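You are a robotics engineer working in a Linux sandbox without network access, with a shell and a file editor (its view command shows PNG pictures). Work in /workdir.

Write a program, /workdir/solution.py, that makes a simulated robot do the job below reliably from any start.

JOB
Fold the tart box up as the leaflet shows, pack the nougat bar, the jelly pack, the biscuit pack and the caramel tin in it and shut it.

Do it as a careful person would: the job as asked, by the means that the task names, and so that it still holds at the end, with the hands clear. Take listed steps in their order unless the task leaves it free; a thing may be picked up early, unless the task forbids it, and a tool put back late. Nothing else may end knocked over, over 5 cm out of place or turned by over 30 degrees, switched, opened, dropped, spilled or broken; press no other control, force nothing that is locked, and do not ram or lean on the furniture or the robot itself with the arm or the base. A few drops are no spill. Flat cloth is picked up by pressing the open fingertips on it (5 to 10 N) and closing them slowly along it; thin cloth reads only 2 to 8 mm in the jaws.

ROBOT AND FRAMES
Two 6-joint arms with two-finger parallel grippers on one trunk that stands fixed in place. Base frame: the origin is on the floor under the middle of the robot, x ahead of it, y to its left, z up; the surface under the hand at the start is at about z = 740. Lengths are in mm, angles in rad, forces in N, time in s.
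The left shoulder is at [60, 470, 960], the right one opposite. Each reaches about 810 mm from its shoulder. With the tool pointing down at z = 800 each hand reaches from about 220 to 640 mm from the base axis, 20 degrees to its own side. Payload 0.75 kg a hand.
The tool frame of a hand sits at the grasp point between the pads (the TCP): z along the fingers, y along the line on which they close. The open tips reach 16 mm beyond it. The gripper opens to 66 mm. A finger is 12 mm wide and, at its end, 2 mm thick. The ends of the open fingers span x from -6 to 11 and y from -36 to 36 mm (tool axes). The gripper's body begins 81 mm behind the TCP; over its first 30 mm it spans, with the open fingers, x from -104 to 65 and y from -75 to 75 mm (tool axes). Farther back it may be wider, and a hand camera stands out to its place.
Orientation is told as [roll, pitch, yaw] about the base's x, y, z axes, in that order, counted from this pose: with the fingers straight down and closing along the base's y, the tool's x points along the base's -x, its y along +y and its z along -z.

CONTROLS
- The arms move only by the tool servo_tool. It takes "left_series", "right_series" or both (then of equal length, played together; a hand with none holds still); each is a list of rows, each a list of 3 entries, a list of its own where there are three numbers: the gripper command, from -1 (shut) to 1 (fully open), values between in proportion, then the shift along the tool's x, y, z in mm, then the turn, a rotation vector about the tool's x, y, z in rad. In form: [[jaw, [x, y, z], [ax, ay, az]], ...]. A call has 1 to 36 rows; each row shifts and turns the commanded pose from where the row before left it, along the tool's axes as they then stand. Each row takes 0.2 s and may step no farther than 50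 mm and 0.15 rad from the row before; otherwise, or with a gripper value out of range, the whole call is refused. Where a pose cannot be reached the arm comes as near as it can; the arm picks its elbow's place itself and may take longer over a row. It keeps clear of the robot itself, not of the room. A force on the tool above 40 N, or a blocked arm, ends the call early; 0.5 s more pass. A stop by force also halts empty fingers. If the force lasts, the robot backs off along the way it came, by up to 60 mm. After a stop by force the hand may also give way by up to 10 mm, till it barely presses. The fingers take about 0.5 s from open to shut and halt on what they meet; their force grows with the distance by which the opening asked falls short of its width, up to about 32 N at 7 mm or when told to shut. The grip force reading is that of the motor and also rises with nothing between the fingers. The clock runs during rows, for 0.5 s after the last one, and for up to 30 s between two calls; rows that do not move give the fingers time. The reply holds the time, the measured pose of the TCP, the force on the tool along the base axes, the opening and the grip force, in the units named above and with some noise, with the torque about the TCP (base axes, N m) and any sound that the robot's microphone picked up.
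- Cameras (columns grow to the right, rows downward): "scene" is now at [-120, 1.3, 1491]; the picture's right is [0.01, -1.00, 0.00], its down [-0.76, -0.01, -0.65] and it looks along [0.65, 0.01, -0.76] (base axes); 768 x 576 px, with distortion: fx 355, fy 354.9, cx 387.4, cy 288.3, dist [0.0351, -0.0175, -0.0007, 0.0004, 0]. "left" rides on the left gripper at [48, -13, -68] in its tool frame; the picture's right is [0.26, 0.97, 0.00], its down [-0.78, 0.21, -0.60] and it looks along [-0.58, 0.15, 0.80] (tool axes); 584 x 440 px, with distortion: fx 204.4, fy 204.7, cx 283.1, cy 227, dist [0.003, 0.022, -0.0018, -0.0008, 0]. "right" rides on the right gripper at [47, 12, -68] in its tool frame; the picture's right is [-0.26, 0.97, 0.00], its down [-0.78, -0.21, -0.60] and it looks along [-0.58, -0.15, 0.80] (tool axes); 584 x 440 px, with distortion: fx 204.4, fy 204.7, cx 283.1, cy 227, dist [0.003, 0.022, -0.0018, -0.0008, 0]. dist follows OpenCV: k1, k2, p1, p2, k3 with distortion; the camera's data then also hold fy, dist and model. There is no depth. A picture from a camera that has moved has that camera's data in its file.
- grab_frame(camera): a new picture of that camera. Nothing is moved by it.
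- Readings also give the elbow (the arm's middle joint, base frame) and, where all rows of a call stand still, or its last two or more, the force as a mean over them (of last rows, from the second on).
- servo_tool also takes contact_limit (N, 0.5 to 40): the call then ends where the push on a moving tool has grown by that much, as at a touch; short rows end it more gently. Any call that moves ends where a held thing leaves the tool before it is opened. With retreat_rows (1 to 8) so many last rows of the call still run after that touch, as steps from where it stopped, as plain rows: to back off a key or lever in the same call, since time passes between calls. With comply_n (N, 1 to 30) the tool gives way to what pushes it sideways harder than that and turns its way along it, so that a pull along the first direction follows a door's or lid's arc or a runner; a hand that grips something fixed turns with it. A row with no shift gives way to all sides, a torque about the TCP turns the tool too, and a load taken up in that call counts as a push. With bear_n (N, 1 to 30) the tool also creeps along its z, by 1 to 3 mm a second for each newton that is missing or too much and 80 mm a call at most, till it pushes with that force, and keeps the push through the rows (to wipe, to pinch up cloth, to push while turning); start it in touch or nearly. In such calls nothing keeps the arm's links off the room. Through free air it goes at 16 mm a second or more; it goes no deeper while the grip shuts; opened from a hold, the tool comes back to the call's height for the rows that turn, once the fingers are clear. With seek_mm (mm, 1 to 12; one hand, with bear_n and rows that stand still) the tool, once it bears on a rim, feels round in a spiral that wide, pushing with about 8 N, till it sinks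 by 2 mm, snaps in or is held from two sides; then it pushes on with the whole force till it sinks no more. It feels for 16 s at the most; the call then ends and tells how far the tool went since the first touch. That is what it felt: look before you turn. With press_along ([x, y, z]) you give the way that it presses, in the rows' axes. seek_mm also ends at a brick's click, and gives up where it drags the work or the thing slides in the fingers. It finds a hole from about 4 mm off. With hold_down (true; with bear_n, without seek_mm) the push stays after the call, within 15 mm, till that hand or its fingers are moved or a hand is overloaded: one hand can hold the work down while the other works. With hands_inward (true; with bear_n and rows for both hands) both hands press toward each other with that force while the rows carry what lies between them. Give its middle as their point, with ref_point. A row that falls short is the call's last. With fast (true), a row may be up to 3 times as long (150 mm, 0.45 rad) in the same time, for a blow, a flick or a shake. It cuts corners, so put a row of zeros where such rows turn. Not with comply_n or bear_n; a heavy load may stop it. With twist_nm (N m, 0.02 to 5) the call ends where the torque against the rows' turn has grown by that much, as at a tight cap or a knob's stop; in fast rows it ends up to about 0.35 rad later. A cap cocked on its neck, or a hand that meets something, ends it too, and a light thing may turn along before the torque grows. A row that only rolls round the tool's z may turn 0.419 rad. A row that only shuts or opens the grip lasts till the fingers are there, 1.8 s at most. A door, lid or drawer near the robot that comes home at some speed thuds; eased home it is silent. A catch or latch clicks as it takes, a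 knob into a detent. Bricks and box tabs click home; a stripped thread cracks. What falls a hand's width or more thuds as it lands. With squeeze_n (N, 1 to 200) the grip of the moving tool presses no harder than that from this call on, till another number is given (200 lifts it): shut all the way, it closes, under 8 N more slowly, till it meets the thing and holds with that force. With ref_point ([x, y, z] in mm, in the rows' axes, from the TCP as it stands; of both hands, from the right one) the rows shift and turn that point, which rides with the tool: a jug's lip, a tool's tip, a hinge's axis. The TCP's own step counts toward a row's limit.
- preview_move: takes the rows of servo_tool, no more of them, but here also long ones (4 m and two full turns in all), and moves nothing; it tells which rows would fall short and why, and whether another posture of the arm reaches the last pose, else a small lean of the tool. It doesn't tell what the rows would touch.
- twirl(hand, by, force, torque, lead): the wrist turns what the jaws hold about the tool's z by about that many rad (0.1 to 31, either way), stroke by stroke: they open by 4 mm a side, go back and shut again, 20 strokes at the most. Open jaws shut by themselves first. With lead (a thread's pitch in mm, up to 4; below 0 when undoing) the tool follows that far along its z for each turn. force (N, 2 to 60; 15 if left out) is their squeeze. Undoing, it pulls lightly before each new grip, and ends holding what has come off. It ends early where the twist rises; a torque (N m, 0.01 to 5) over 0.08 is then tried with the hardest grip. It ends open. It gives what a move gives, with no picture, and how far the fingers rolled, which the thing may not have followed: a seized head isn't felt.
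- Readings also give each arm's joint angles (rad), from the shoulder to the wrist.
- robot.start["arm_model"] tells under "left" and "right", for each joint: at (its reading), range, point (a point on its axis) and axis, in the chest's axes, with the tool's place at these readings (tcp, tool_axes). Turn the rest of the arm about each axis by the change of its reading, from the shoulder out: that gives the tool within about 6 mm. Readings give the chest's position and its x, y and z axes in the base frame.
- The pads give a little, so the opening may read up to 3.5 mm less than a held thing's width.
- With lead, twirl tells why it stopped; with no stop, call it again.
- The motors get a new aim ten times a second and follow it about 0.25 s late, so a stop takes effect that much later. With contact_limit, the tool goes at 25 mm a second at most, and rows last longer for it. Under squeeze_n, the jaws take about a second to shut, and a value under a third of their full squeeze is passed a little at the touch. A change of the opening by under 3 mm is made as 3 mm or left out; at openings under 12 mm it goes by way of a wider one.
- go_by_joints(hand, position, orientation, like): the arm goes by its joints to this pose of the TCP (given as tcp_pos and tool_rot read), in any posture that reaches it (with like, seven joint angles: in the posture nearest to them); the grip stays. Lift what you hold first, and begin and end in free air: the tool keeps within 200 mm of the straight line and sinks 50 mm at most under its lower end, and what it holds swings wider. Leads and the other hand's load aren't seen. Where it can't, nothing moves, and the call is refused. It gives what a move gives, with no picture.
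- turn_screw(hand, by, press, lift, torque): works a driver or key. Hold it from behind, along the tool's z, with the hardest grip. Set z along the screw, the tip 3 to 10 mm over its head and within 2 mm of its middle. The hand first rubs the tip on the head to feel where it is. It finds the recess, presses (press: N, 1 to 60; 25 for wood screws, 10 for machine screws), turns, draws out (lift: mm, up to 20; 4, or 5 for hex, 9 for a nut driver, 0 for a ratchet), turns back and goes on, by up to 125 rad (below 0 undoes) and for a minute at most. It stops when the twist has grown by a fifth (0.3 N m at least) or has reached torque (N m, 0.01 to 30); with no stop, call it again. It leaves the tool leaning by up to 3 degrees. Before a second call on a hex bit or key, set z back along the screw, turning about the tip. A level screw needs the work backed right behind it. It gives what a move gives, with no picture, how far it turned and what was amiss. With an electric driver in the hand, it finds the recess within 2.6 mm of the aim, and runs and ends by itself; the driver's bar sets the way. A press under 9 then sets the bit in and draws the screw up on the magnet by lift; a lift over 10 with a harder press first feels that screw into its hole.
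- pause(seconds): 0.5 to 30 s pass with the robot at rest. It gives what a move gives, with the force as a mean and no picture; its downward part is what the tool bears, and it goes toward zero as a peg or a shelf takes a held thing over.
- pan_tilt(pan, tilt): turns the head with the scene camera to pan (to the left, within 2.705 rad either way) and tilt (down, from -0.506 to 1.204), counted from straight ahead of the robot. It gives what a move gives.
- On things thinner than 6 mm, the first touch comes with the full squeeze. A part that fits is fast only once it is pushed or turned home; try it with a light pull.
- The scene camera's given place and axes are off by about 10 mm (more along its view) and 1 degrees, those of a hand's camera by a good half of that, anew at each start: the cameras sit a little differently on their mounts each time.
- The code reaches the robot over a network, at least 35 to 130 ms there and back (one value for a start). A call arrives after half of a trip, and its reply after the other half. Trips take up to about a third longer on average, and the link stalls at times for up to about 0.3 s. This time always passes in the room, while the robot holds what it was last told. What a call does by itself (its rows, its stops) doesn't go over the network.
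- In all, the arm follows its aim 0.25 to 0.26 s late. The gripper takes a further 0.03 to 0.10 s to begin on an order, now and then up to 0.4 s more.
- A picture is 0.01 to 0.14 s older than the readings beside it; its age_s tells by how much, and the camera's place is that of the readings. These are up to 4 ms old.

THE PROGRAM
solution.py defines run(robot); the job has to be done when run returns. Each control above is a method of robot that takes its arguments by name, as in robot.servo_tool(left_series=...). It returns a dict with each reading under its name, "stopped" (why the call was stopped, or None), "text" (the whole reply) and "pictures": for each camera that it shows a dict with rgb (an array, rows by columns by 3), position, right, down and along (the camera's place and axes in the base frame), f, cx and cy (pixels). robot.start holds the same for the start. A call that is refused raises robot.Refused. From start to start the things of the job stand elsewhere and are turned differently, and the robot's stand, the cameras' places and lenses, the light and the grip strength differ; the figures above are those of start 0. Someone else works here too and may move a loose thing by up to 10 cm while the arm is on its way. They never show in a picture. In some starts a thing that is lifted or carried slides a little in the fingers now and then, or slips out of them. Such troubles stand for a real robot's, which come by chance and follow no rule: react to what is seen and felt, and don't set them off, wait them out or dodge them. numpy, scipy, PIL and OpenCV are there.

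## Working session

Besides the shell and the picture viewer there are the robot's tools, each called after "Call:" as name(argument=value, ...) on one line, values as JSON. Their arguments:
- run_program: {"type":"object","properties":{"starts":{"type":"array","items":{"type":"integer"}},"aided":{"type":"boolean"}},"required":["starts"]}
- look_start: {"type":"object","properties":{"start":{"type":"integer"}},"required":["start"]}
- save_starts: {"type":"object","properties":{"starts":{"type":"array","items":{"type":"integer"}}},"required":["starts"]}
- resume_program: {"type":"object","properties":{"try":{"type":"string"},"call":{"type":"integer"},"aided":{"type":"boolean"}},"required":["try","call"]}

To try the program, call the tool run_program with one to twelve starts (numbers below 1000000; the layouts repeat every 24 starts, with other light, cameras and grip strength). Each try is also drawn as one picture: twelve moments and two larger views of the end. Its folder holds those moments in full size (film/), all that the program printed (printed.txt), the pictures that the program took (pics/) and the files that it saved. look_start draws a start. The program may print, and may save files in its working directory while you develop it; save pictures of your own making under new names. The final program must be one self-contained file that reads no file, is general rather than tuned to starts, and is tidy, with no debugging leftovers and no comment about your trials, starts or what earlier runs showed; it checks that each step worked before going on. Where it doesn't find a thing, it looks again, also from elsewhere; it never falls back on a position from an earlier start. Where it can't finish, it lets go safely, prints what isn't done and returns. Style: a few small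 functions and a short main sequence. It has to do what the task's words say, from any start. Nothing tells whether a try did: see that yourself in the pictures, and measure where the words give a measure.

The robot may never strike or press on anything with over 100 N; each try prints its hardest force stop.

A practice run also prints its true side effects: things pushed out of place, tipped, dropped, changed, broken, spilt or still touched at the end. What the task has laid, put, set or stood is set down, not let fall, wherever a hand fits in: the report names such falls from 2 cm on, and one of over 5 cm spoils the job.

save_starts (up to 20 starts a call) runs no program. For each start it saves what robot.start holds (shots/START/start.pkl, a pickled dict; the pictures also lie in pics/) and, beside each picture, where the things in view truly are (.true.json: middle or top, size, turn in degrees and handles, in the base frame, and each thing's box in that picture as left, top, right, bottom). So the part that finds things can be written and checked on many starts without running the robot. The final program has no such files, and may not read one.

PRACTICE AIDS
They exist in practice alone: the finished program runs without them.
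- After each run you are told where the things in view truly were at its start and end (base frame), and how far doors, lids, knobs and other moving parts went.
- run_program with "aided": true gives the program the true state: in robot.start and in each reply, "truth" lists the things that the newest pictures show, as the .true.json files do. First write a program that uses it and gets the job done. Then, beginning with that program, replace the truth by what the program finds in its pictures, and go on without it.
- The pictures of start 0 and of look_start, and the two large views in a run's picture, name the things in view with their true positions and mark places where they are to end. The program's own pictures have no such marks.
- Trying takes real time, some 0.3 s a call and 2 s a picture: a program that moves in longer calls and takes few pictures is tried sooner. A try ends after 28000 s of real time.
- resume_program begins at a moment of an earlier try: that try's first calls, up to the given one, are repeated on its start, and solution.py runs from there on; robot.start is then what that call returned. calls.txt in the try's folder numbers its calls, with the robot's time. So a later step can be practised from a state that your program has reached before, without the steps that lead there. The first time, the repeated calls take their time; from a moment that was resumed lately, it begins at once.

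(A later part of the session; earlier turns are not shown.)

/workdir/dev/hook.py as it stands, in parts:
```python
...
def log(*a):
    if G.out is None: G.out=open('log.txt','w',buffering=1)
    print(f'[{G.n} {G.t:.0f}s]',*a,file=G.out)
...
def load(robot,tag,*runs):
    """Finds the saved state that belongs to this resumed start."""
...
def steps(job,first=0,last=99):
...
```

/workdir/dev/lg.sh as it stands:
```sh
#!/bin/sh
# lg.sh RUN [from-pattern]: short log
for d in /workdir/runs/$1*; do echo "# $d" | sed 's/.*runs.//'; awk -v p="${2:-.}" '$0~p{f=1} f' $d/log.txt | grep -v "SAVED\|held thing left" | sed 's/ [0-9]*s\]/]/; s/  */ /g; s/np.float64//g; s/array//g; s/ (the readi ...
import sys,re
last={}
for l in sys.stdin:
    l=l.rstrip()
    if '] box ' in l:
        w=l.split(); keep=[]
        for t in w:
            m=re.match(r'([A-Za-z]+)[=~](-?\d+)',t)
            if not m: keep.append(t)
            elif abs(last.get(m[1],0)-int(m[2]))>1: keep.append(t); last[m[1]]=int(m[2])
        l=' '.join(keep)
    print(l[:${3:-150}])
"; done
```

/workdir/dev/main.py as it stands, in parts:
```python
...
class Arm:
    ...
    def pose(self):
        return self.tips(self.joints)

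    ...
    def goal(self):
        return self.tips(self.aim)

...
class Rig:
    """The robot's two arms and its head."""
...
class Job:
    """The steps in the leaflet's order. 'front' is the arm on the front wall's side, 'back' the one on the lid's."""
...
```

Call:
run_program(starts=[96,97,99,100,102,111,115,98])

```text
start 96: the program ran to its end; ended at 1203 s after 572 calls; force stops 0; side effects: none; picture: runs/131_start96/film.png
truly, at the start (base frame, mm): tart box middle [458.0, 90.0, 741.0], turned 4.0 degrees; nougat bar middle [407.0, 524.0, 749.0], turned -177.0 degrees; tart box inside top [458.0, 92.0, 743.0], turned 4.0 degrees; jelly pack middle [594.0, 523.0, 749.0], turned -63.0 degrees; biscuit pack middle [632.0, -351.0, 749.0], turned 68.0 degrees; caramel tin middle [473.0, -312.0, 749.0], turned 2.0 degrees; tart box lid middle [443.0, 319.0, 741.0], turned to 0.0 degrees (shut 90.0, open 0.0); tart box left front ear middle [354.0, -35.0, 741.0], turned to -0.0 degrees (shut 90.0, open 0.0); tart box right lid wing middle [544.0, 329.0, 741.0], turned to 0.0 degrees (shut 90.0, open 0.0); tart box lid flap middle [435.0, 426.0, 741.0], turned to 0.0 degrees (shut 90.0, open 0.0); tart box left lid wing middle [341.0, 315.0, 741.0], turned to 0.0 degrees (shut 90.0, open 0.0); tart box wall top middle [468.0, -56.0, 741.0], turned to -0.0 degrees (shut 90.0, open 0.0); tart box back wall middle [450.0, 207.0, 741.0], turned to -0.0 degrees (shut 90.0, open 0.0); tart box front wall middle [466.0, -27.0, 741.0], turned to -0.0 degrees (shut 90.0, open 0.0); tart box inner wall middle [470.0, -84.0, 741.0], turned to 0.0 degrees (shut 90.0, open 0.0); tart box left side middle [346.0, 82.0, 741.0], turned to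 0.0 degrees (shut 90.0, open 0.0)
truly, at the end (base frame, mm): tart box middle [406.0, -91.0, 741.0], turned 0.0 degrees; nougat bar middle [421.0, -51.0, 752.0], turned 90.0 degrees; tart box inside top [406.0, -89.0, 743.0], turned 0.0 degrees; jelly pack middle [368.0, -42.0, 752.0], turned -93.0 degrees; biscuit pack middle [367.0, -133.0, 752.0], turned 90.0 degrees; caramel tin middle [441.0, -139.0, 752.0], turned 71.0 degrees; tart box left front ear middle [349.0, -179.0, 767.0], turned to 89.6 degrees (shut 90.0, open 0.0); tart box wall top middle [406.0, -179.0, 792.0], turned to 93.8 degrees (shut 90.0, open 0.0); tart box front wall middle [406.0, -182.0, 767.0], turned to 89.5 degrees (shut 90.0, open 0.0); tart box inner wall middle [406.0, -175.0, 767.0], turned to 85.4 degrees (shut 90.0, open 0.0); tart box lid flap middle [406.0, -171.0, 765.0], turned to 85.3 degrees (shut 90.0, open 0.0)
truly, parts that move: tart box lid turns from 90 (shut) to 0 (open) degrees: 0 at the start, -1.4 to 94.4 on the way, 94.4 at the end; tart box left front ear turns from 90 (shut) to 0 (open) degrees: -0 at the start, -41.6 to 148.5 on the way, 89.6 at the end; tart box right lid wing turns from 90 (shut) to 0 (open) degrees: 0 at the start, 0 to 165.7 on the way, 98.2 at the end; tart box lid flap turns from 90 (shut) to 0 (open) degrees: 0 at the start, 0 to 143.6 on the way, 85.3 at the end; tart box left lid wing turns from 90 (shut) to 0 (open) degrees: 0 at the start, 0 to 152.1 on the way, 90.3 at the end; tart box wall top turns from 90 (shut) to 0 (open) degrees: -0 at the start, -0 to 95.9 on the way, 93.8 at the end; tart box back wall turns from 90 (shut) to 0 (open) degrees: -0 at the start, -0.8 to 90.5 on the way, 87.7 at the end; tart box front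 wall turns from 90 (shut) to 0 (open) degrees: -0 at the start, -0.1 to 90.5 on the way, 89.5 at the end
The box is folded, packed and shut.

start 97: the program ran to its end; ended at 1443 s after 648 calls; force stops 0; side effects: none; picture: runs/131_start97/film.png
truly, at the start (base frame, mm): tart box middle [408.0, -85.0, 741.0], turned 36.0 degrees; nougat bar middle [368.0, 412.0, 749.0], turned -174.0 degrees; tart box inside top [407.0, -84.0, 743.0], turned 36.0 degrees; jelly pack middle [507.0, 488.0, 749.0], turned -146.0 degrees; biscuit pack middle [373.0, -444.0, 749.0], turned 171.0 degrees; caramel tin middle [277.0, -291.0, 749.0], turned 119.0 degrees; tart box right lid wing middle [353.0, 163.0, 741.0], turned to 0.0 degrees (shut 90.0, open 0.0); tart box right back ear middle [430.0, 75.0, 741.0], turned to 0.0 degrees (shut 90.0, open 0.0); tart box lid middle [273.0, 100.0, 741.0], turned to -0.0 degrees (shut 90.0, open 0.0); tart box back wall middle [339.0, 10.0, 741.0], turned to -0.0 degrees (shut 90.0, open 0.0); tart box left side middle [317.0, -151.0, 741.0], turned to 0.0 degrees (shut 90.0, open 0.0); tart box lid flap middle [210.0, 187.0, 741.0], turned to 0.0 degrees (shut 90.0, open 0.0); tart box left back ear middle [249.0, -57.0, 741.0], turned to 0.0 degrees (shut 90.0, open 0.0); tart box right side middle [498.0, -19.0, 741.0], turned to -0.0 degrees (shut 90.0, open 0.0); tart box left front ear middle [386.0, -246.0, 741.0], turned to -0.0 degrees (shut 90.0, open 0.0); tart box front wall middle [477.0, -180.0, 741.0], turned to -0.0 degrees (shut 90.0, open 0.0)
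truly, at the end (base frame, mm): tart box middle [408.0, -86.0, 741.0], turned 4.0 degrees; nougat bar middle [420.0, -48.0, 752.0], turned 93.0 degrees; tart box inside top [408.0, -84.0, 743.0], turned 4.0 degrees; jelly pack middle [365.0, -45.0, 752.0], turned 92.0 degrees; biscuit pack middle [372.0, -129.0, 752.0], turned -86.0 degrees; caramel tin middle [448.0, -131.0, 752.0], turned 173.0 degrees; tart box left front ear middle [357.0, -178.0, 767.0], turned to 89.6 degrees (shut 90.0, open 0.0); tart box wall top middle [414.0, -174.0, 792.0], turned to 91.5 degrees (shut 90.0, open 0.0); tart box front wall middle [414.0, -177.0, 767.0], turned to 89.4 degrees (shut 90.0, open 0.0); tart box inner wall middle [414.0, -170.0, 767.0], turned to 87.7 degrees (shut 90.0, open 0.0); tart box lid flap middle [413.0, -166.0, 765.0], turned to 85.2 degrees (shut 90.0, open 0.0); tart box right front ear middle [471.0, -170.0, 767.0], turned to 89.6 degrees (shut 90.0, open 0.0)
truly, parts that move: tart box right lid wing turns from 90 (shut) to 0 (open) degrees: 0 at the start, 0 to 158.4 on the way, 93.5 at the end; tart box right back ear turns from 90 (shut) to 0 (open) degrees: 0 at the start, -76.1 to 160.6 on the way, 89.7 at the end; tart box lid turns from 90 (shut) to 0 (open) degrees: -0 at the start, -1.2 to 94.5 on the way, 94.5 at the end; tart box back wall turns from 90 (shut) to 0 (open) degrees: -0 at the start, -0.5 to 90.5 on the way, 87.5 at the end; tart box left side turns from 90 (shut) to 0 (open) degrees: 0 at the start, 0 to 150.1 on the way, 89.6 at the end; tart box lid flap turns from 90 (shut) to 0 (open) degrees: 0 at the start, 0 to 146.8 on the way, 85.2 at the end; tart box left back ear turns from 90 (shut) to 0 (open) degrees: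 0 at the start, -42.2 to 152 on the way, 89.7 at the end; tart box right side turns from 90 (shut) to 0 (open) degrees: -0 at the start, -0 to 160.1 on the way, 89.7 at the end
While trying to lay out the work: 6 tries to lay the blank square were not enough.
The box is folded, packed and shut.

start 99: the program ran to its end; ended at 402 s after 181 calls; force stops 0; side effects: none; picture: runs/131_start99/film.png
truly, at the start (base frame, mm): tart box middle [469.0, -102.0, 741.0], turned 23.0 degrees; nougat bar middle [428.0, 348.0, 749.0], turned -46.0 degrees; tart box inside top [469.0, -101.0, 743.0], turned 23.0 degrees; jelly pack middle [639.0, 118.0, 749.0], turned 105.0 degrees; biscuit pack middle [348.0, -394.0, 749.0], turned 114.0 degrees; caramel tin middle [661.0, -319.0, 749.0], turned -85.0 degrees; tart box left lid wing middle [285.0, 73.0, 741.0], turned to 0.0 degrees (shut 90.0, open 0.0); tart box left back ear middle [321.0, -38.0, 741.0], turned to 0.0 degrees (shut 90.0, open 0.0); tart box left front ear middle [412.0, -254.0, 741.0], turned to -0.0 degrees (shut 90.0, open 0.0); tart box lid middle [381.0, 109.0, 741.0], turned to 0.0 degrees (shut 90.0, open 0.0); tart box left side middle [366.0, -146.0, 741.0], turned to 0.0 degrees (shut 90.0, open 0.0); tart box back wall middle [424.0, 6.0, 741.0], turned to -0.0 degrees (shut 90.0, open 0.0); tart box lid flap middle [339.0, 208.0, 741.0], turned to 0.0 degrees (shut 90.0, open 0.0); tart box front wall middle [515.0, -210.0, 741.0], turned to -0.0 degrees (shut 90.0, open 0.0); tart box wall top middle [526.0, -237.0, 741.0], turned to -0.0 degrees (shut 90.0, open 0.0); tart box inner wall middle [537.0, -263.0, 741.0], turned to 0.0 degrees (shut 90.0,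 open 0.0)
truly, at the end (base frame, mm): tart box middle [429.0, -87.0, 742.0], turned 3.0 degrees; nougat bar middle [428.0, 348.0, 749.0], turned -46.0 degrees; tart box inside top [429.0, -85.0, 743.0], turned 3.0 degrees; jelly pack middle [494.0, 446.0, 749.0], turned 133.0 degrees; biscuit pack middle [375.0, -448.0, 749.0], turned 103.0 degrees; caramel tin middle [484.0, -411.0, 749.0], turned -92.0 degrees; tart box inner wall middle [437.0, -261.0, 742.0], turned to 0.0 degrees (shut 90.0, open 0.0); tart box lid flap middle [414.0, 249.0, 741.0], turned to -0.0 degrees (shut 90.0, open 0.0); tart box left front ear middle [323.0, -209.0, 742.0], turned to 0.0 degrees (shut 90.0, open 0.0); tart box wall top middle [436.0, -233.0, 742.0], turned to 0.1 degrees (shut 90.0, open 0.0); tart box front wall middle [434.0, -204.0, 742.0], turned to -0.0 degrees (shut 90.0, open 0.0); tart box left lid wing middle [317.0, 141.0, 742.0], turned to 0.0 degrees (shut 90.0, open 0.0); tart box lid middle [419.0, 142.0, 741.0], turned to 0.0 degrees (shut 90.0, open 0.0)
truly, parts that move: tart box left lid wing turns from 90 (shut) to 0 (open) degrees: 0 at the start, 0 to 0 on the way, 0 at the end; tart box left back ear turns from 90 (shut) to 0 (open) degrees: 0 at the start, 0 to 0 on the way, 0 at the end; tart box left front ear turns from 90 (shut) to 0 (open) degrees: -0 at the start, -0 to -0 on the way, 0 at the end; tart box lid turns from 90 (shut) to 0 (open) degrees: 0 at the start, 0 to 0 on the way, 0 at the end; tart box left side turns from 90 (shut) to 0 (open) degrees: 0 at the start, 0 to 0 on the way, 0 at the end; tart box back wall turns from 90 (shut) to 0 (open) degrees: -0 at the start, -0 to -0 on the way, -0 at the end; tart box lid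 flap turns from 90 (shut) to 0 (open) degrees: 0 at the start, 0 to 0 on the way, -0 at the end; tart box front wall turns from 90 (shut) to 0 (open) degrees: -0 at the start, -0 to -0 on the way, -0 at the end
While trying to lay out the work: 6 tries to lay the blank square were not enough.
While trying to lay out the work: 6 tries to lay the blank square were not enough.
Stopped. Not done: lay out the work, fold the sides up, fold the ears in, roll the front wall, fold the wings and the flap up, pack the things, shut the lid

start 100: the program ran to its end; ended at 1468 s after 721 calls; force stops 1, the hardest at 40 N; side effects: none; picture: runs/131_start100/film.png
truly, at the start (base frame, mm): tart box middle [409.0, -28.0, 741.0], turned 17.0 degrees; nougat bar middle [403.0, 474.0, 749.0], turned 122.0 degrees; tart box inside top [408.0, -26.0, 743.0], turned 17.0 degrees; jelly pack middle [504.0, 400.0, 749.0], turned -31.0 degrees; biscuit pack middle [449.0, -349.0, 749.0], turned 43.0 degrees; caramel tin middle [296.0, -332.0, 749.0], turned -113.0 degrees; tart box lid middle [341.0, 191.0, 741.0], turned to 0.0 degrees (shut 90.0, open 0.0); tart box right lid wing middle [437.0, 225.0, 741.0], turned to 0.0 degrees (shut 90.0, open 0.0); tart box back wall middle [374.0, 84.0, 741.0], turned to -0.0 degrees (shut 90.0, open 0.0); tart box right back ear middle [481.0, 117.0, 741.0], turned to 0.0 degrees (shut 90.0, open 0.0); tart box lid flap middle [309.0, 294.0, 741.0], turned to 0.0 degrees (shut 90.0, open 0.0); tart box left lid wing middle [243.0, 165.0, 741.0], turned to 0.0 degrees (shut 90.0, open 0.0); tart box left back ear middle [267.0, 51.0, 741.0], turned to 0.0 degrees (shut 90.0, open 0.0); tart box right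 side middle [516.0, 6.0, 741.0], turned to 0.0 degrees (shut 90.0, open 0.0); tart box left side middle [301.0, -61.0, 741.0], turned to 0.0 degrees (shut 90.0, open 0.0); tart box left front ear middle [336.0, -173.0, 741.0], turned to -0.0 degrees (shut 90.0, open 0.0)
truly, at the end (base frame, mm): tart box middle [402.0, -72.0, 741.0], turned 3.0 degrees; nougat bar middle [418.0, -29.0, 752.0], turned 93.0 degrees; tart box inside top [402.0, -71.0, 743.0], turned 3.0 degrees; jelly pack middle [362.0, -30.0, 752.0], turned -88.0 degrees; biscuit pack middle [366.0, -113.0, 752.0], turned 93.0 degrees; caramel tin middle [439.0, -120.0, 752.0], turned -43.0 degrees; tart box left front ear middle [349.0, -163.0, 767.0], turned to 89.6 degrees (shut 90.0, open 0.0); tart box wall top middle [406.0, -161.0, 793.0], turned to 80.6 degrees (shut 90.0, open 0.0); tart box front wall middle [406.0, -164.0, 767.0], turned to 89.5 degrees (shut 90.0, open 0.0); tart box inner wall middle [406.0, -157.0, 768.0], turned to 98.5 degrees (shut 90.0, open 0.0); tart box lid flap middle [406.0, -152.0, 767.0], turned to 85.8 degrees (shut 90.0, open 0.0)
truly, parts that move: tart box lid turns from 90 (shut) to 0 (open) degrees: 0 at the start, -0.8 to 94 on the way, 94 at the end; tart box right lid wing turns from 90 (shut) to 0 (open) degrees: 0 at the start, 0 to 151.3 on the way, 89.9 at the end; tart box back wall turns from 90 (shut) to 0 (open) degrees: -0 at the start, -0 to 90.5 on the way, 87.4 at the end; tart box right back ear turns from 90 (shut) to 0 (open) degrees: 0 at the start, -76.9 to 158.7 on the way, 89.4 at the end; tart box lid flap turns from 90 (shut) to 0 (open) degrees: 0 at the start, 0 to 148.4 on the way, 85.8 at the end; tart box left lid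 wing turns from 90 (shut) to 0 (open) degrees: 0 at the start, 0 to 153.2 on the way, 90.9 at the end; tart box left back ear turns from 90 (shut) to 0 (open) degrees: 0 at the start, -27.9 to 149.8 on the way, 89.4 at the end; tart box right side turns from 90 (shut) to 0 (open) degrees: 0 at the start, 0 to 160.4 on the way, 89.6 at the end
While trying to roll the front wall over: stopped in row 7 (left hand): the force on the tool passed its limit at 40 N (the readings are from after the stop); the commanded pose is now the measured one.
While trying to pack the nougat bar: the nougat bar is not in the fingers.
The box is folded, packed and shut.

start 102: the program ran to its end; ended at 1750 s after 820 calls; force stops 4, the hardest at 40 N; side effects: none; picture: runs/131_start102/film.png
truly, at the start (base frame, mm): tart box middle [479.0, -74.0, 741.0], turned 15.0 degrees; nougat bar middle [313.0, 328.0, 749.0], turned -83.0 degrees; tart box inside top [479.0, -72.0, 743.0], turned 15.0 degrees; jelly pack middle [400.0, 358.0, 749.0], turned -10.0 degrees; biscuit pack middle [451.0, -483.0, 749.0], turned 154.0 degrees; caramel tin middle [445.0, -345.0, 749.0], turned 5.0 degrees; tart box left lid wing middle [319.0, 124.0, 741.0], turned to 0.0 degrees (shut 90.0, open 0.0); tart box left back ear middle [340.0, 10.0, 741.0], turned to 0.0 degrees (shut 90.0, open 0.0); tart box left front ear middle [402.0, -216.0, 741.0], turned to -0.0 degrees (shut 90.0, open 0.0); tart box lid middle [419.0, 148.0, 741.0], turned to 0.0 degrees (shut 90.0, open 0.0); tart box inner wall middle [525.0, -242.0, 741.0], turned to 0.0 degrees (shut 90.0, open 0.0); tart box back wall middle [448.0, 40.0, 741.0], turned to -0.0 degrees (shut 90.0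, open 0.0); tart box wall top middle [518.0, -215.0, 741.0], turned to -0.0 degrees (shut 90.0, open 0.0); tart box front wall middle [510.0, -187.0, 741.0], turned to -0.0 degrees (shut 90.0, open 0.0); tart box lid flap middle [390.0, 251.0, 741.0], turned to 0.0 degrees (shut 90.0, open 0.0); tart box left side middle [371.0, -103.0, 741.0], turned to 0.0 degrees (shut 90.0, open 0.0)
truly, at the end (base frame, mm): tart box middle [413.0, -83.0, 741.0], turned -3.0 degrees; nougat bar middle [427.0, -49.0, 752.0], turned -93.0 degrees; tart box inside top [413.0, -81.0, 743.0], turned -3.0 degrees; jelly pack middle [373.0, -44.0, 752.0], turned -93.0 degrees; biscuit pack middle [370.0, -121.0, 752.0], turned -93.0 degrees; caramel tin middle [445.0, -135.0, 752.0], turned 76.0 degrees; tart box lid flap middle [423.0, 136.0, 928.0], turned to 59.1 degrees (shut 90.0, open 0.0); tart box wall top middle [409.0, -171.0, 793.0], turned to 85.6 degrees (shut 90.0, open 0.0); tart box front wall middle [409.0, -174.0, 767.0], turned to 89.4 degrees (shut 90.0, open 0.0); tart box inner wall middle [409.0, -167.0, 768.0], turned to 93.5 degrees (shut 90.0, open 0.0); tart box left lid wing middle [338.0, 89.0, 849.0], turned to 86.8 degrees (shut 90.0, open 0.0); tart box lid middle [422.0, 101.0, 835.0], turned to 36.0 degrees (shut 90.0, open 0.0)
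truly, parts that move: tart box left lid wing turns from 90 (shut) to 0 (open) degrees: 0 at the start, 0 to 151.9 on the way, 86.8 at the end; tart box left back ear turns from 90 (shut) to 0 (open) degrees: 0 at the start, -29 to 153.8 on the way, 91.1 at the end; tart box left front ear turns from 90 (shut) to 0 (open) degrees: -0 at the start, -29.1 to 150.7 on the way, 89.6 at the end; tart box lid turns from 90 (shut) to 0 (open) degrees: 0 at the start, -2.3 to 89.1 on the way, 36 at the end; tart box inner wall turns from 90 (shut) to 0 (open) degrees: 0 at the start, 0 to 109.7 on the way, 93.5 at the end; tart box back wall turns from 90 (shut) to 0 (open) degrees: -0 at the start, -1 to 90.5 on the way, 22.8 at the end; tart box wall top turns from 90 (shut) to 0 (open) degrees: -0 at the start, -0 to 95.6 on the way, 85.6 at the end; tart box front wall turns from 90 (shut) to 0 (open) degrees: -0 at the start, -0.1 to 90.5 on the way, 89.4 at the end
While trying to lay out the work: 6 tries to lay the blank square were not enough.
While trying to raise the near side: stopped in row 1 (right hand): the force on the tool passed its limit at 40 N (the readings are from after the stop); the commanded pose is now the measured one.
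While trying to fold the wings and the flap up: 9 tries to raise the near wing were not enough.
While trying to shut the lid: 3 tries to tuck the flap in were not enough.
While trying to shut the lid: stopped in row 14 (left hand): the force on the tool passed its limit at 40 N (the readings are from after the stop); the commanded pose is now the measured one.
While trying to shut the lid: 2 tries to shut the lid were not enough.
While trying to shut the lid: stopped in row 12 (left hand): the force on the tool passed its limit at 40 N (the readings are from after the stop); the commanded pose is now the measured one.
While trying to shut the lid: stopped in row 13 (left hand): the force on the tool passed its limit at 40 N (the readings are from after the stop); the commanded pose is now the measured one.
While trying to shut the lid: 2 tries to shut the lid were not enough.
Stopped. Not done: shut the lid

start 111: the program ran to its end; ended at 1280 s after 580 calls; force stops 0; side effects: none; picture: runs/131_start111/film.png
truly, at the start (base frame, mm): tart box middle [456.0, 55.0, 741.0], turned -11.0 degrees; nougat bar middle [504.0, 494.0, 749.0], turned 70.0 degrees; tart box inside top [456.0, 57.0, 743.0], turned -11.0 degrees; jelly pack middle [686.0, 372.0, 749.0], turned -26.0 degrees; biscuit pack middle [635.0, -263.0, 749.0], turned -104.0 degrees; caramel tin middle [536.0, -326.0, 749.0], turned -154.0 degrees; tart box left front ear middle [324.0, -40.0, 741.0], turned to -0.0 degrees (shut 90.0, open 0.0); tart box inner wall middle [424.0, -117.0, 741.0], turned to 0.0 degrees (shut 90.0, open 0.0); tart box wall top middle [429.0, -89.0, 741.0], turned to -0.0 degrees (shut 90.0, open 0.0); tart box front wall middle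 [434.0, -60.0, 741.0], turned to -0.0 degrees (shut 90.0, open 0.0); tart box left back ear middle [367.0, 190.0, 741.0], turned to 0.0 degrees (shut 90.0, open 0.0); tart box left side middle [346.0, 76.0, 741.0], turned to 0.0 degrees (shut 90.0, open 0.0); tart box right front ear middle [544.0, -81.0, 741.0], turned to -0.0 degrees (shut 90.0, open 0.0); tart box back wall middle [477.0, 170.0, 741.0], turned to -0.0 degrees (shut 90.0, open 0.0); tart box left lid wing middle [399.0, 302.0, 741.0], turned to 0.0 degrees (shut 90.0, open 0.0); tart box right side middle [566.0, 34.0, 741.0], turned to 0.0 degrees (shut 90.0, open 0.0)
truly, at the end (base frame, mm): tart box middle [412.0, -89.0, 741.0], turned -1.0 degrees; nougat bar middle [426.0, -57.0, 752.0], turned -91.0 degrees; tart box inside top [412.0, -88.0, 743.0], turned -1.0 degrees; jelly pack middle [375.0, -39.0, 752.0], turned -92.0 degrees; biscuit pack middle [374.0, -130.0, 752.0], turned -92.0 degrees; caramel tin middle [448.0, -135.0, 752.0], turned -82.0 degrees; tart box left front ear middle [354.0, -177.0, 767.0], turned to 89.6 degrees (shut 90.0, open 0.0); tart box wall top middle [411.0, -178.0, 793.0], turned to 80.3 degrees (shut 90.0, open 0.0); tart box front wall middle [411.0, -181.0, 767.0], turned to 89.5 degrees (shut 90.0, open 0.0); tart box inner wall middle [411.0, -174.0, 769.0], turned to 98.8 degrees (shut 90.0, open 0.0); tart box lid flap middle [411.0, -169.0, 765.0], turned to 85.4 degrees (shut 90.0, open 0.0); tart box right front ear middle [469.0, -178.0, 767.0], turned to 89.6 degrees (shut 90.0, open 0.0)
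truly, parts that move: tart box left front ear turns from 90 (shut) to 0 (open) degrees: -0 at the start, -71.1 to 148.4 on the way, 89.6 at the end; tart box inner wall turns from 90 (shut) to 0 (open) degrees: 0 at the start, 0 to 111.5 on the way, 98.8 at the end; tart box wall top turns from 90 (shut) to 0 (open) degrees: -0 at the start, -0.1 to 90.4 on the way, 80.3 at the end; tart box front wall turns from 90 (shut) to 0 (open) degrees: -0 at the start, -0 to 90.6 on the way, 89.5 at the end; tart box left back ear turns from 90 (shut) to 0 (open) degrees: 0 at the start, -71.1 to 157.5 on the way, 90.2 at the end; tart box left side turns from 90 (shut) to 0 (open) degrees: 0 at the start, 0 to 158.6 on the way, 90.3 at the end; tart box right front ear turns from 90 (shut) to 0 (open) degrees: -0 at the start, -76.4 to 159 on the way, 89.6 at the end; tart box back wall turns from 90 (shut) to 0 (open) degrees: -0 at the start, -0 to 90.6 on the way, 87.7 at the end
The box is folded, packed and shut.

start 115: the program ran to its end; ended at 1293 s after 638 calls; force stops 1, the hardest at 40 N; side effects: none; picture: runs/131_start115/film.png
truly, at the start (base frame, mm): tart box middle [470.0, 46.0, 741.0], turned -1.0 degrees; nougat bar middle [563.0, 490.0, 749.0], turned -50.0 degrees; tart box inside top [470.0, 48.0, 743.0], turned -1.0 degrees; jelly pack middle [452.0, 492.0, 749.0], turned 114.0 degrees; biscuit pack middle [479.0, -322.0, 749.0], turned -164.0 degrees; caramel tin middle [675.0, -399.0, 749.0], turned 127.0 degrees; tart box left front ear middle [356.0, -70.0, 741.0], turned to -0.0 degrees (shut 90.0, open 0.0); tart box front wall middle [468.0, -71.0, 741.0], turned to -0.0 degrees (shut 90.0, open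 0.0); tart box wall top middle [468.0, -100.0, 741.0], turned to -0.0 degrees (shut 90.0, open 0.0); tart box left side middle [358.0, 47.0, 741.0], turned to 0.0 degrees (shut 90.0, open 0.0); tart box inner wall middle [468.0, -128.0, 741.0], turned to 0.0 degrees (shut 90.0, open 0.0); tart box left back ear middle [359.0, 164.0, 741.0], turned to 0.0 degrees (shut 90.0, open 0.0); tart box left lid wing middle [370.0, 280.0, 741.0], turned to 0.0 degrees (shut 90.0, open 0.0); tart box back wall middle [471.0, 163.0, 741.0], turned to -0.0 degrees (shut 90.0, open 0.0); tart box right front ear middle [581.0, -72.0, 741.0], turned to -0.0 degrees (shut 90.0, open 0.0); tart box lid middle [472.0, 275.0, 741.0], turned to 0.0 degrees (shut 90.0, open 0.0)
truly, at the end (base frame, mm): tart box middle [407.0, -78.0, 741.0], turned -2.0 degrees; nougat bar middle [422.0, -41.0, 752.0], turned -92.0 degrees; tart box inside top [407.0, -76.0, 743.0], turned -2.0 degrees; jelly pack middle [369.0, -33.0, 752.0], turned 88.0 degrees; biscuit pack middle [367.0, -117.0, 752.0], turned -91.0 degrees; caramel tin middle [440.0, -126.0, 752.0], turned -155.0 degrees; tart box left front ear middle [347.0, -165.0, 767.0], turned to 89.6 degrees (shut 90.0, open 0.0); tart box wall top middle [405.0, -167.0, 793.0], turned to 85.5 degrees (shut 90.0, open 0.0); tart box front wall middle [405.0, -170.0, 767.0], turned to 89.5 degrees (shut 90.0, open 0.0); tart box inner wall middle [405.0, -163.0, 768.0], turned to 93.7 degrees (shut 90.0, open 0.0); tart box lid flap middle [405.0, -158.0, 765.0], turned to 85.3 degrees (shut 90.0, open 0.0)
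truly, parts that move: tart box left front ear turns from 90 (shut) to 0 (open) degrees: -0 at the start, -33.7 to 149.7 on the way, 89.6 at the end; tart box front wall turns from 90 (shut) to 0 (open) degrees: -0 at the start, -0.1 to 90.5 on the way, 89.5 at the end; tart box wall top turns from 90 (shut) to 0 (open) degrees: -0 at the start, -0 to 97 on the way, 85.5 at the end; tart box left side turns from 90 (shut) to 0 (open) degrees: 0 at the start, 0 to 148.1 on the way, 89.6 at the end; tart box inner wall turns from 90 (shut) to 0 (open) degrees: 0 at the start, 0 to 111.4 on the way, 93.7 at the end; tart box left back ear turns from 90 (shut) to 0 (open) degrees: 0 at the start, -33.7 to 151.3 on the way, 89.4 at the end; tart box left lid wing turns from 90 (shut) to 0 (open) degrees: 0 at the start, 0 to 155.2 on the way, 92 at the end; tart box back wall turns from 90 (shut) to 0 (open) degrees: -0 at the start, -0 to 90.5 on the way, 87.5 at the end
While trying to raise the far side: stopped in row 2 (left hand): the force on the tool passed its limit at 40 N (the readings are from after the stop); the commanded pose is now the measured one.
The box is folded, packed and shut.

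start 98: the program ran to its end; ended at 1469 s after 694 calls; force stops 0; side effects: none; picture: runs/131_start98/film.png
truly, at the start (base frame, mm): tart box middle [452.0, 146.0, 741.0], turned 163.0 degrees; nougat bar middle [346.0, 442.0, 749.0], turned -114.0 degrees; tart box inside top [451.0, 144.0, 743.0], turned 163.0 degrees; jelly pack middle [517.0, 403.0, 749.0], turned 106.0 degrees; biscuit pack middle [440.0, -291.0, 749.0], turned -106.0 degrees; caramel tin middle [543.0, -436.0, 749.0], turned 107.0 degrees; tart box right lid wing middle [287.0, -47.0, 741.0], turned to 0.0 degrees (shut 90.0, open 0.0); tart box right front ear middle [378.0, 291.0, 741.0], turned to -0.0 degrees (shut 90.0, open 0.0); tart box front wall middle [485.0, 258.0, 741.0], turned to -0.0 degrees (shut 90.0, open 0.0); tart box wall top middle [494.0, 286.0, 741.0], turned to -0.0 degrees (shut 90.0, open 0.0); tart box inner wall middle [502.0, 313.0, 741.0], turned to 0.0 degrees (shut 90.0, open 0.0); tart box lid middle [386.0, -74.0, 741.0], turned to 0.0 degrees (shut 90.0, open 0.0); tart box lid flap middle [355.0, -176.0, 741.0], turned to 0.0 degrees (shut 90.0, open 0.0); tart box right side middle [344.0, 178.0, 741.0], turned to 0.0 degrees (shut 90.0, open 0.0); tart box right back ear middle [311.0, 66.0, 741.0], turned to 0.0 degrees (shut 90.0, open 0.0); tart box back wall middle [418.0, 34.0, 741.0], turned to -0.0 degrees (shut 90.0, open 0.0)
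truly, at the end (base frame, mm): tart box wall top middle [408.0, 166.0, 793.0], turned to 83.1 degrees (shut 90.0, open 0.0); tart box front wall middle [408.0, 169.0, 767.0], turned to 89.5 degrees (shut 90.0, open 0.0); tart box inner wall middle [408.0, 162.0, 768.0], turned to 96.0 degrees (shut 90.0, open 0.0); tart box lid flap middle [408.0, 158.0, 768.0], turned to 86.4 degrees (shut 90.0, open 0.0)
truly, parts that move: tart box right lid wing turns from 90 (shut) to 0 (open) degrees: 0 at the start, 0 to 152.7 on the way, 90.7 at the end; tart box right front ear turns from 90 (shut) to 0 (open) degrees: -0 at the start, -33.2 to 147 on the way, 89.6 at the end; tart box front wall turns from 90 (shut) to 0 (open) degrees: -0 at the start, -0 to 90.5 on the way, 89.5 at the end; tart box wall top turns from 90 (shut) to 0 (open) degrees: -0 at the start, -0 to 96.2 on the way, 83.1 at the end; tart box inner wall turns from 90 (shut) to 0 (open) degrees: 0 at the start, 0 to 111 on the way, 96 at the end; tart box lid turns from 90 (shut) to 0 (open) degrees: 0 at the start, -0.7 to 93.5 on the way, 93.4 at the end; tart box lid flap turns from 90 (shut) to 0 (open) degrees: 0 at the start, 0 to 145.1 on the way, 86.4 at the end; tart box right side turns from 90 (shut) to 0 (open) degrees: 0 at the start, 0 to 148 on the way, 89.6 at the end
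While trying to lay out the work: 6 tries to lay the blank square were not enough.
The box is folded, packed and shut.
```

View /workdir/runs/131_start102/film.png

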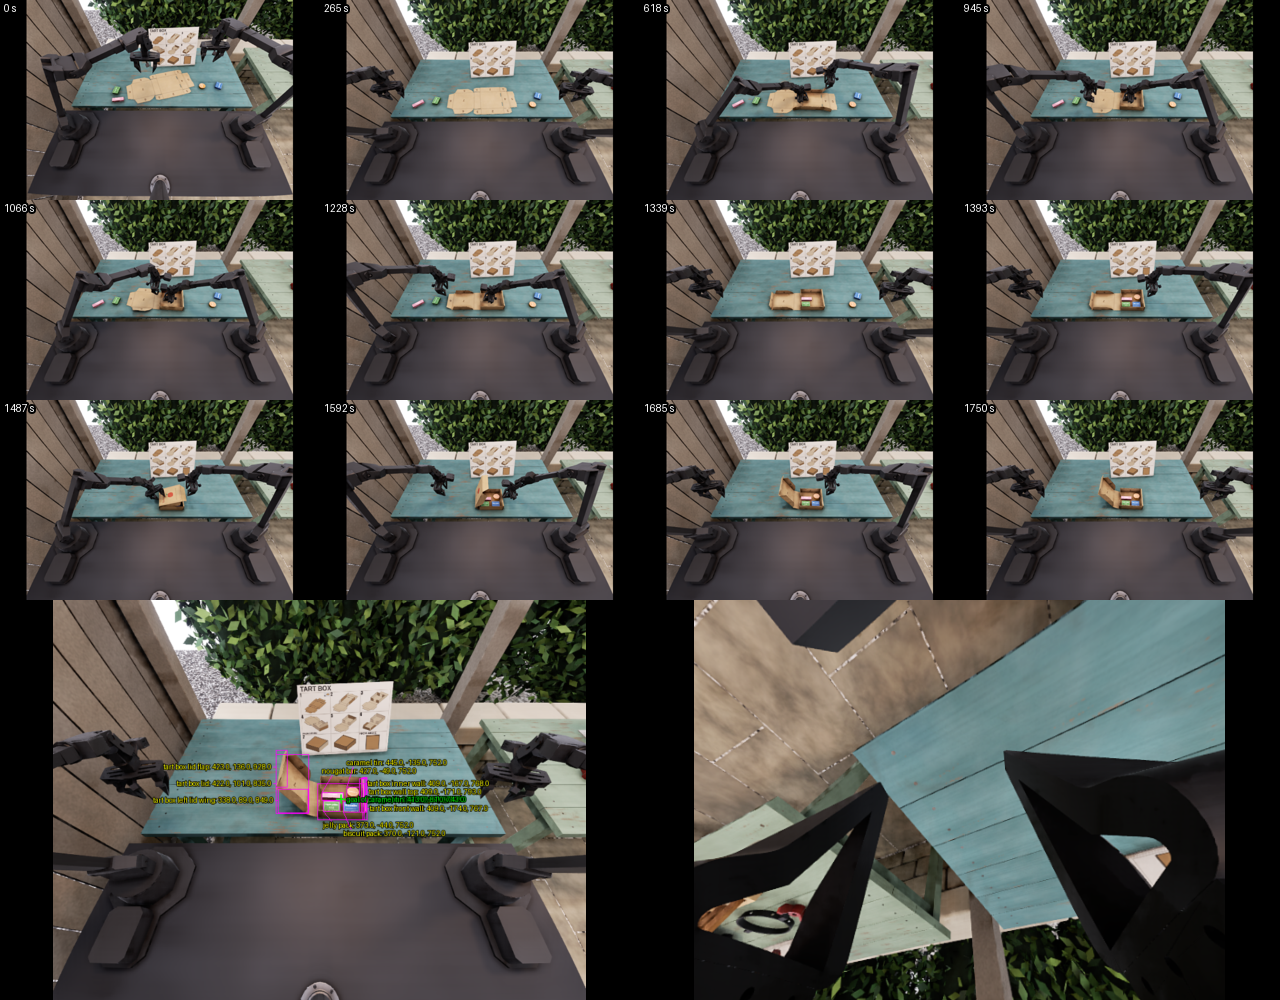

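```bash
cd /workdir; cat > solution.py <<'EOF'
import sys; sys.path.insert(0,'/workdir/dev')
from hook import *
_play=Rig.play
def play(s,paths,**k):
    a={m:(m.pose[0],m.goal[0]) for m in paths}; _play(s,paths,**k)
    if len(paths)==2: log('  two',*[f"{m.name[0]} go{(m.goal[0]-a[m][1]).round()[:2]} did{(m.pose[0]-a[m][0]).round()[:2]} e{(m.pose[0]-m.goal[0]).round()} F{m.force[2]:.0f}" for m in paths])
Rig.play=play
def run(robot): steps(Job(robot),0,1 if abs(robot.start['truth'][0]['centre'][0]-469)<3 else 7)
EOF
python3 -c "import solution"; python3 - <<'EOF'
import pickle,glob
print(glob.glob('/workdir/shots/3/*')[:3])
import json
for f in glob.glob('/workdir/shots/3/pics/*scene.true.json'): print(str(json.load(open(f)))[:200])
EOF
```

```text
['/workdir/shots/3/start.pkl', '/workdir/shots/3/pics']
{'time_s': 0.0, 'things': [{'name': 'tart box', 'centre': [469.0, -102.0, 741.0], 'size': [173.0, 183.0, 3.0], 'yaw': 23.0, 'tilt': 0, 'foot_top_z': [740.0, 743.0], 'box': [331, 312, 434, 394]}, {'nam
```

```bash
cd /workdir; sed -i "s/abs(robot.start\['truth'\]\[0\]\['centre'\]\[0\]-469)<3/any(t['name']=='tart box' and abs(t['centre'][0]-469)<3 for t in robot.start['truth'])/" solution.py; tail -1 solution.py; python3 -c "import solution"
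```

```text
def run(robot): steps(Job(robot),0,1 if any(t['name']=='tart box' and abs(t['centre'][0]-469)<3 for t in robot.start['truth']) else 7)
```

Call:
run_program(starts=[99,102], aided=true)

```text
start 99: the program ran to its end; ended at 432 s after 203 calls; force stops 0; side effects: none; picture: runs/132_start99/film.png
truly, at the start (base frame, mm): tart box middle [469.0, -102.0, 741.0], turned 23.0 degrees; nougat bar middle [428.0, 348.0, 749.0], turned -46.0 degrees; tart box inside top [469.0, -101.0, 743.0], turned 23.0 degrees; jelly pack middle [639.0, 118.0, 749.0], turned 105.0 degrees; biscuit pack middle [348.0, -394.0, 749.0], turned 114.0 degrees; caramel tin middle [661.0, -319.0, 749.0], turned -85.0 degrees; tart box left lid wing middle [285.0, 73.0, 741.0], turned to 0.0 degrees (shut 90.0, open 0.0); tart box left back ear middle [321.0, -38.0, 741.0], turned to 0.0 degrees (shut 90.0, open 0.0); tart box left front ear middle [412.0, -254.0, 741.0], turned to -0.0 degrees (shut 90.0, open 0.0); tart box lid middle [381.0, 109.0, 741.0], turned to 0.0 degrees (shut 90.0, open 0.0); tart box left side middle [366.0, -146.0, 741.0], turned to 0.0 degrees (shut 90.0, open 0.0); tart box back wall middle [424.0, 6.0, 741.0], turned to -0.0 degrees (shut 90.0, open 0.0); tart box lid flap middle [339.0, 208.0, 741.0], turned to 0.0 degrees (shut 90.0, open 0.0); tart box front wall middle [515.0, -210.0, 741.0], turned to -0.0 degrees (shut 90.0, open 0.0); tart box wall top middle [526.0, -237.0, 741.0], turned to -0.0 degrees (shut 90.0, open 0.0); tart box inner wall middle [537.0, -263.0, 741.0], turned to 0.0 degrees (shut 90.0, open 0.0)
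truly, at the end (base frame, mm): tart box middle [428.0, -87.0, 742.0], turned 2.0 degrees; nougat bar middle [428.0, 348.0, 749.0], turned -46.0 degrees; tart box inside top [428.0, -85.0, 743.0], turned 2.0 degrees; jelly pack middle [497.0, 447.0, 749.0], turned 133.0 degrees; biscuit pack middle [376.0, -446.0, 749.0], turned 103.0 degrees; caramel tin middle [488.0, -411.0, 749.0], turned -91.0 degrees; tart box inner wall middle [433.0, -261.0, 742.0], turned to -0.0 degrees (shut 90.0, open 0.0); tart box lid flap middle [418.0, 250.0, 741.0], turned to -0.0 degrees (shut 90.0, open 0.0); tart box left front ear middle [320.0, -208.0, 742.0], turned to 0.0 degrees (shut 90.0, open 0.0); tart box wall top middle [432.0, -233.0, 742.0], turned to 0.1 degrees (shut 90.0, open 0.0); tart box front wall middle [432.0, -204.0, 742.0], turned to -0.0 degrees (shut 90.0, open 0.0); tart box left lid wing middle [319.0, 143.0, 742.0], turned to 0.0 degrees (shut 90.0, open 0.0); tart box lid middle [421.0, 142.0, 741.0], turned to 0.0 degrees (shut 90.0, open 0.0)
truly, parts that move: tart box left lid wing turns from 90 (shut) to 0 (open) degrees: 0 at the start, 0 to 0 on the way, 0 at the end; tart box left back ear turns from 90 (shut) to 0 (open) degrees: 0 at the start, 0 to 0 on the way, 0 at the end; tart box left front ear turns from 90 (shut) to 0 (open) degrees: -0 at the start, -0 to -0 on the way, 0 at the end; tart box lid turns from 90 (shut) to 0 (open) degrees: 0 at the start, 0 to 0 on the way, 0 at the end; tart box left side turns from 90 (shut) to 0 (open) degrees: 0 at the start, 0 to 0 on the way, 0 at the end; tart box back wall turns from 90 (shut) to 0 (open) degrees: -0 at the start, -0 to -0 on the way, 0 at the end; tart box lid flap turns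 from 90 (shut) to 0 (open) degrees: 0 at the start, 0 to 0 on the way, -0 at the end; tart box front wall turns from 90 (shut) to 0 (open) degrees: -0 at the start, -0 to -0 on the way, -0 at the end

start 102: the program ran to its end; ended at 1601 s after 763 calls; force stops 2, the hardest at 48 N; side effects: none; picture: runs/132_start102/film.png
truly, at the start (base frame, mm): tart box middle [479.0, -74.0, 741.0], turned 15.0 degrees; nougat bar middle [313.0, 328.0, 749.0], turned -83.0 degrees; tart box inside top [479.0, -72.0, 743.0], turned 15.0 degrees; jelly pack middle [400.0, 358.0, 749.0], turned -10.0 degrees; biscuit pack middle [451.0, -483.0, 749.0], turned 154.0 degrees; caramel tin middle [445.0, -345.0, 749.0], turned 5.0 degrees; tart box left lid wing middle [319.0, 124.0, 741.0], turned to 0.0 degrees (shut 90.0, open 0.0); tart box left back ear middle [340.0, 10.0, 741.0], turned to 0.0 degrees (shut 90.0, open 0.0); tart box left front ear middle [402.0, -216.0, 741.0], turned to -0.0 degrees (shut 90.0, open 0.0); tart box lid middle [419.0, 148.0, 741.0], turned to 0.0 degrees (shut 90.0, open 0.0); tart box inner wall middle [525.0, -242.0, 741.0], turned to 0.0 degrees (shut 90.0, open 0.0); tart box back wall middle [448.0, 40.0, 741.0], turned to -0.0 degrees (shut 90.0, open 0.0); tart box wall top middle [518.0, -215.0, 741.0], turned to -0.0 degrees (shut 90.0, open 0.0); tart box front wall middle [510.0, -187.0, 741.0], turned to -0.0 degrees (shut 90.0, open 0.0); tart box lid flap middle [390.0, 251.0, 741.0], turned to 0.0 degrees (shut 90.0, open 0.0); tart box left side middle [371.0, -103.0, 741.0], turned to 0.0 degrees (shut 90.0, open 0.0)
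truly, at the end (base frame, mm): tart box middle [479.0, -154.0, 741.0], turned 82.0 degrees; nougat bar middle [442.0, -132.0, 752.0], turned -8.0 degrees; jelly pack middle [432.0, -187.0, 752.0], turned -7.0 degrees; biscuit pack middle [516.0, -198.0, 752.0], turned -7.0 degrees; tart box left lid wing middle [344.0, -223.0, 865.0], turned to 73.2 degrees (shut 90.0, open 0.0); tart box left side middle [467.0, -239.0, 767.0], turned to 90.6 degrees (shut 90.0, open 0.0); tart box left back ear middle [382.0, -198.0, 767.0], turned to 88.0 degrees (shut 90.0, open 0.0); tart box lid flap middle [348.0, -135.0, 951.0], turned to 79.3 degrees (shut 90.0, open 0.0); tart box lid middle [339.0, -133.0, 859.0], turned to 44.5 degrees (shut 90.0, open 0.0); tart box back wall middle [369.0, -138.0, 758.0], turned to 38.6 degrees (shut 90.0, open 0.0)
truly, parts that move: tart box left lid wing turns from 90 (shut) to 0 (open) degrees: 0 at the start, 0 to 152.2 on the way, 73.2 at the end; tart box left back ear turns from 90 (shut) to 0 (open) degrees: 0 at the start, -47.8 to 152.3 on the way, 88 at the end; tart box left front ear turns from 90 (shut) to 0 (open) degrees: -0 at the start, -47.8 to 147.1 on the way, 89.6 at the end; tart box lid turns from 90 (shut) to 0 (open) degrees: 0 at the start, -1.6 to 79.7 on the way, 44.5 at the end; tart box inner wall turns from 90 (shut) to 0 (open) degrees: 0 at the start, 0 to 111.3 on the way, 84.4 at the end; tart box back wall turns from 90 (shut) to 0 (open) degrees: -0 at the start, -0.2 to 90.5 on the way, 38.6 at the end; tart box wall top turns from 90 (shut) to 0 (open) degrees: -0 at the start, -0 to 97.7 on the way, 94.8 at the end; tart box front wall turns from 90 (shut) to 0 (open) degrees: -0 at the start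, -0.1 to 90.5 on the way, 89.5 at the end
FAILED 7 Failed('gave up')
```

```bash
cd /workdir; sh dev/lg.sh 132_start99 "== lay" 150 | grep "blank\|two" | awk '/two/{k++; if(k%3!=2) next} {print}' | head -22; sh dev/lg.sh 132_start102 "== lay" 150 | grep "blank" | head -10
```

```text
[80] blank [ 464.2 -100.3 113. ]
[84] two r go[-113. 11.] did[-111. 8.] e[-0. -2. -1.] F-1 l go[ 6. 29.] did[ 1. 27.] e[-6. -2. -1.] F1
[88] blank [434.7 -83.7 100.1]
[92] two r go[-46. -3.] did[-43. -5.] e[ 2. -2. -1.] F-2 l go[8. 0.] did[ 3. -2.] e[-7. -1. -1.] F12
[96] blank [433.3 -86.1 97.2]
[100] two r go[-37. 1.] did[-34. -1.] e[ 1. -2. -1.] F-0 l go[1. 2.] did[-0. 3.] e[-3. 1. -0.] F-2
[104] blank [426.6 -84.4 94.6]
[108] two r go[-22. -1.] did[-19. -4.] e[ 1. -2. -1.] F-1 l go[ 2. -0.] did[ 0. -1.] e[-5. -0. -1.] F10
[112] blank [426.3 -85.2 93.8]
[116] two r go[-20. 0.] did[-19. -3.] e[-1. -2. -1.] F-1 l go[0. 1.] did[-0. 0.] e[-2. -1. -1.] F9
[120] blank [425.9 -85.1 93.6]
[124] two r go[-19. -0.] did[-17. -2.] e[ 0. -2. -1.] F-1 l go[0. 0.] did[-0. 0.] e[-3. -1. -1.] F14
[128] blank [425.8 -85.6 93.4]
[128] PRINT While trying to lay_out_the_work: 6 tries to lay the blank square were not enough.
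[133] blank [425.8 -85.6 93.4]
[137] two r go[-18. 1.] did[-15. -1.] e[ 1. -2. -1.] F-0 l go[-0. 1.] did[-0. 0.] e[-2. -1. -1.] F11
[141] blank [425.4 -85.4 93.2]
[145] two r go[-17. 0.] did[-15. -3.] e[ 0. -2. -1.] F-0 l go[-0. 1.] did[-0. 0.] e[-3. -1. -1.] F11
[149] blank [424.7 -85.1 92.8]
[153] two r go[-15. -0.] did[-13. -1.] e[ 1. -2. -1.] F1 l go[-1. 0.] did[ 0. -0.] e[-2. -0. -1.] F11
[157] blank [424.4 -85.7 92.5]
[161] two r go[-14. 1.] did[-13. -1.] e[ 2. -1. -1.] F-1 l go[-1. 1.] did[-0. 1.] e[-3. -1. -1.] F-0
[78] blank [484.8 -67.1 106. ]
[86] blank [439.2 -86.5 98.1]
[94] blank [426.8 -85.7 94.1]
[102] blank [426.1 -85.6 93.8]
[110] blank [425.4 -86. 93.4]
[118] blank [425. -86. 93.2]
[126] blank [422.7 -85.9 92.4]
```

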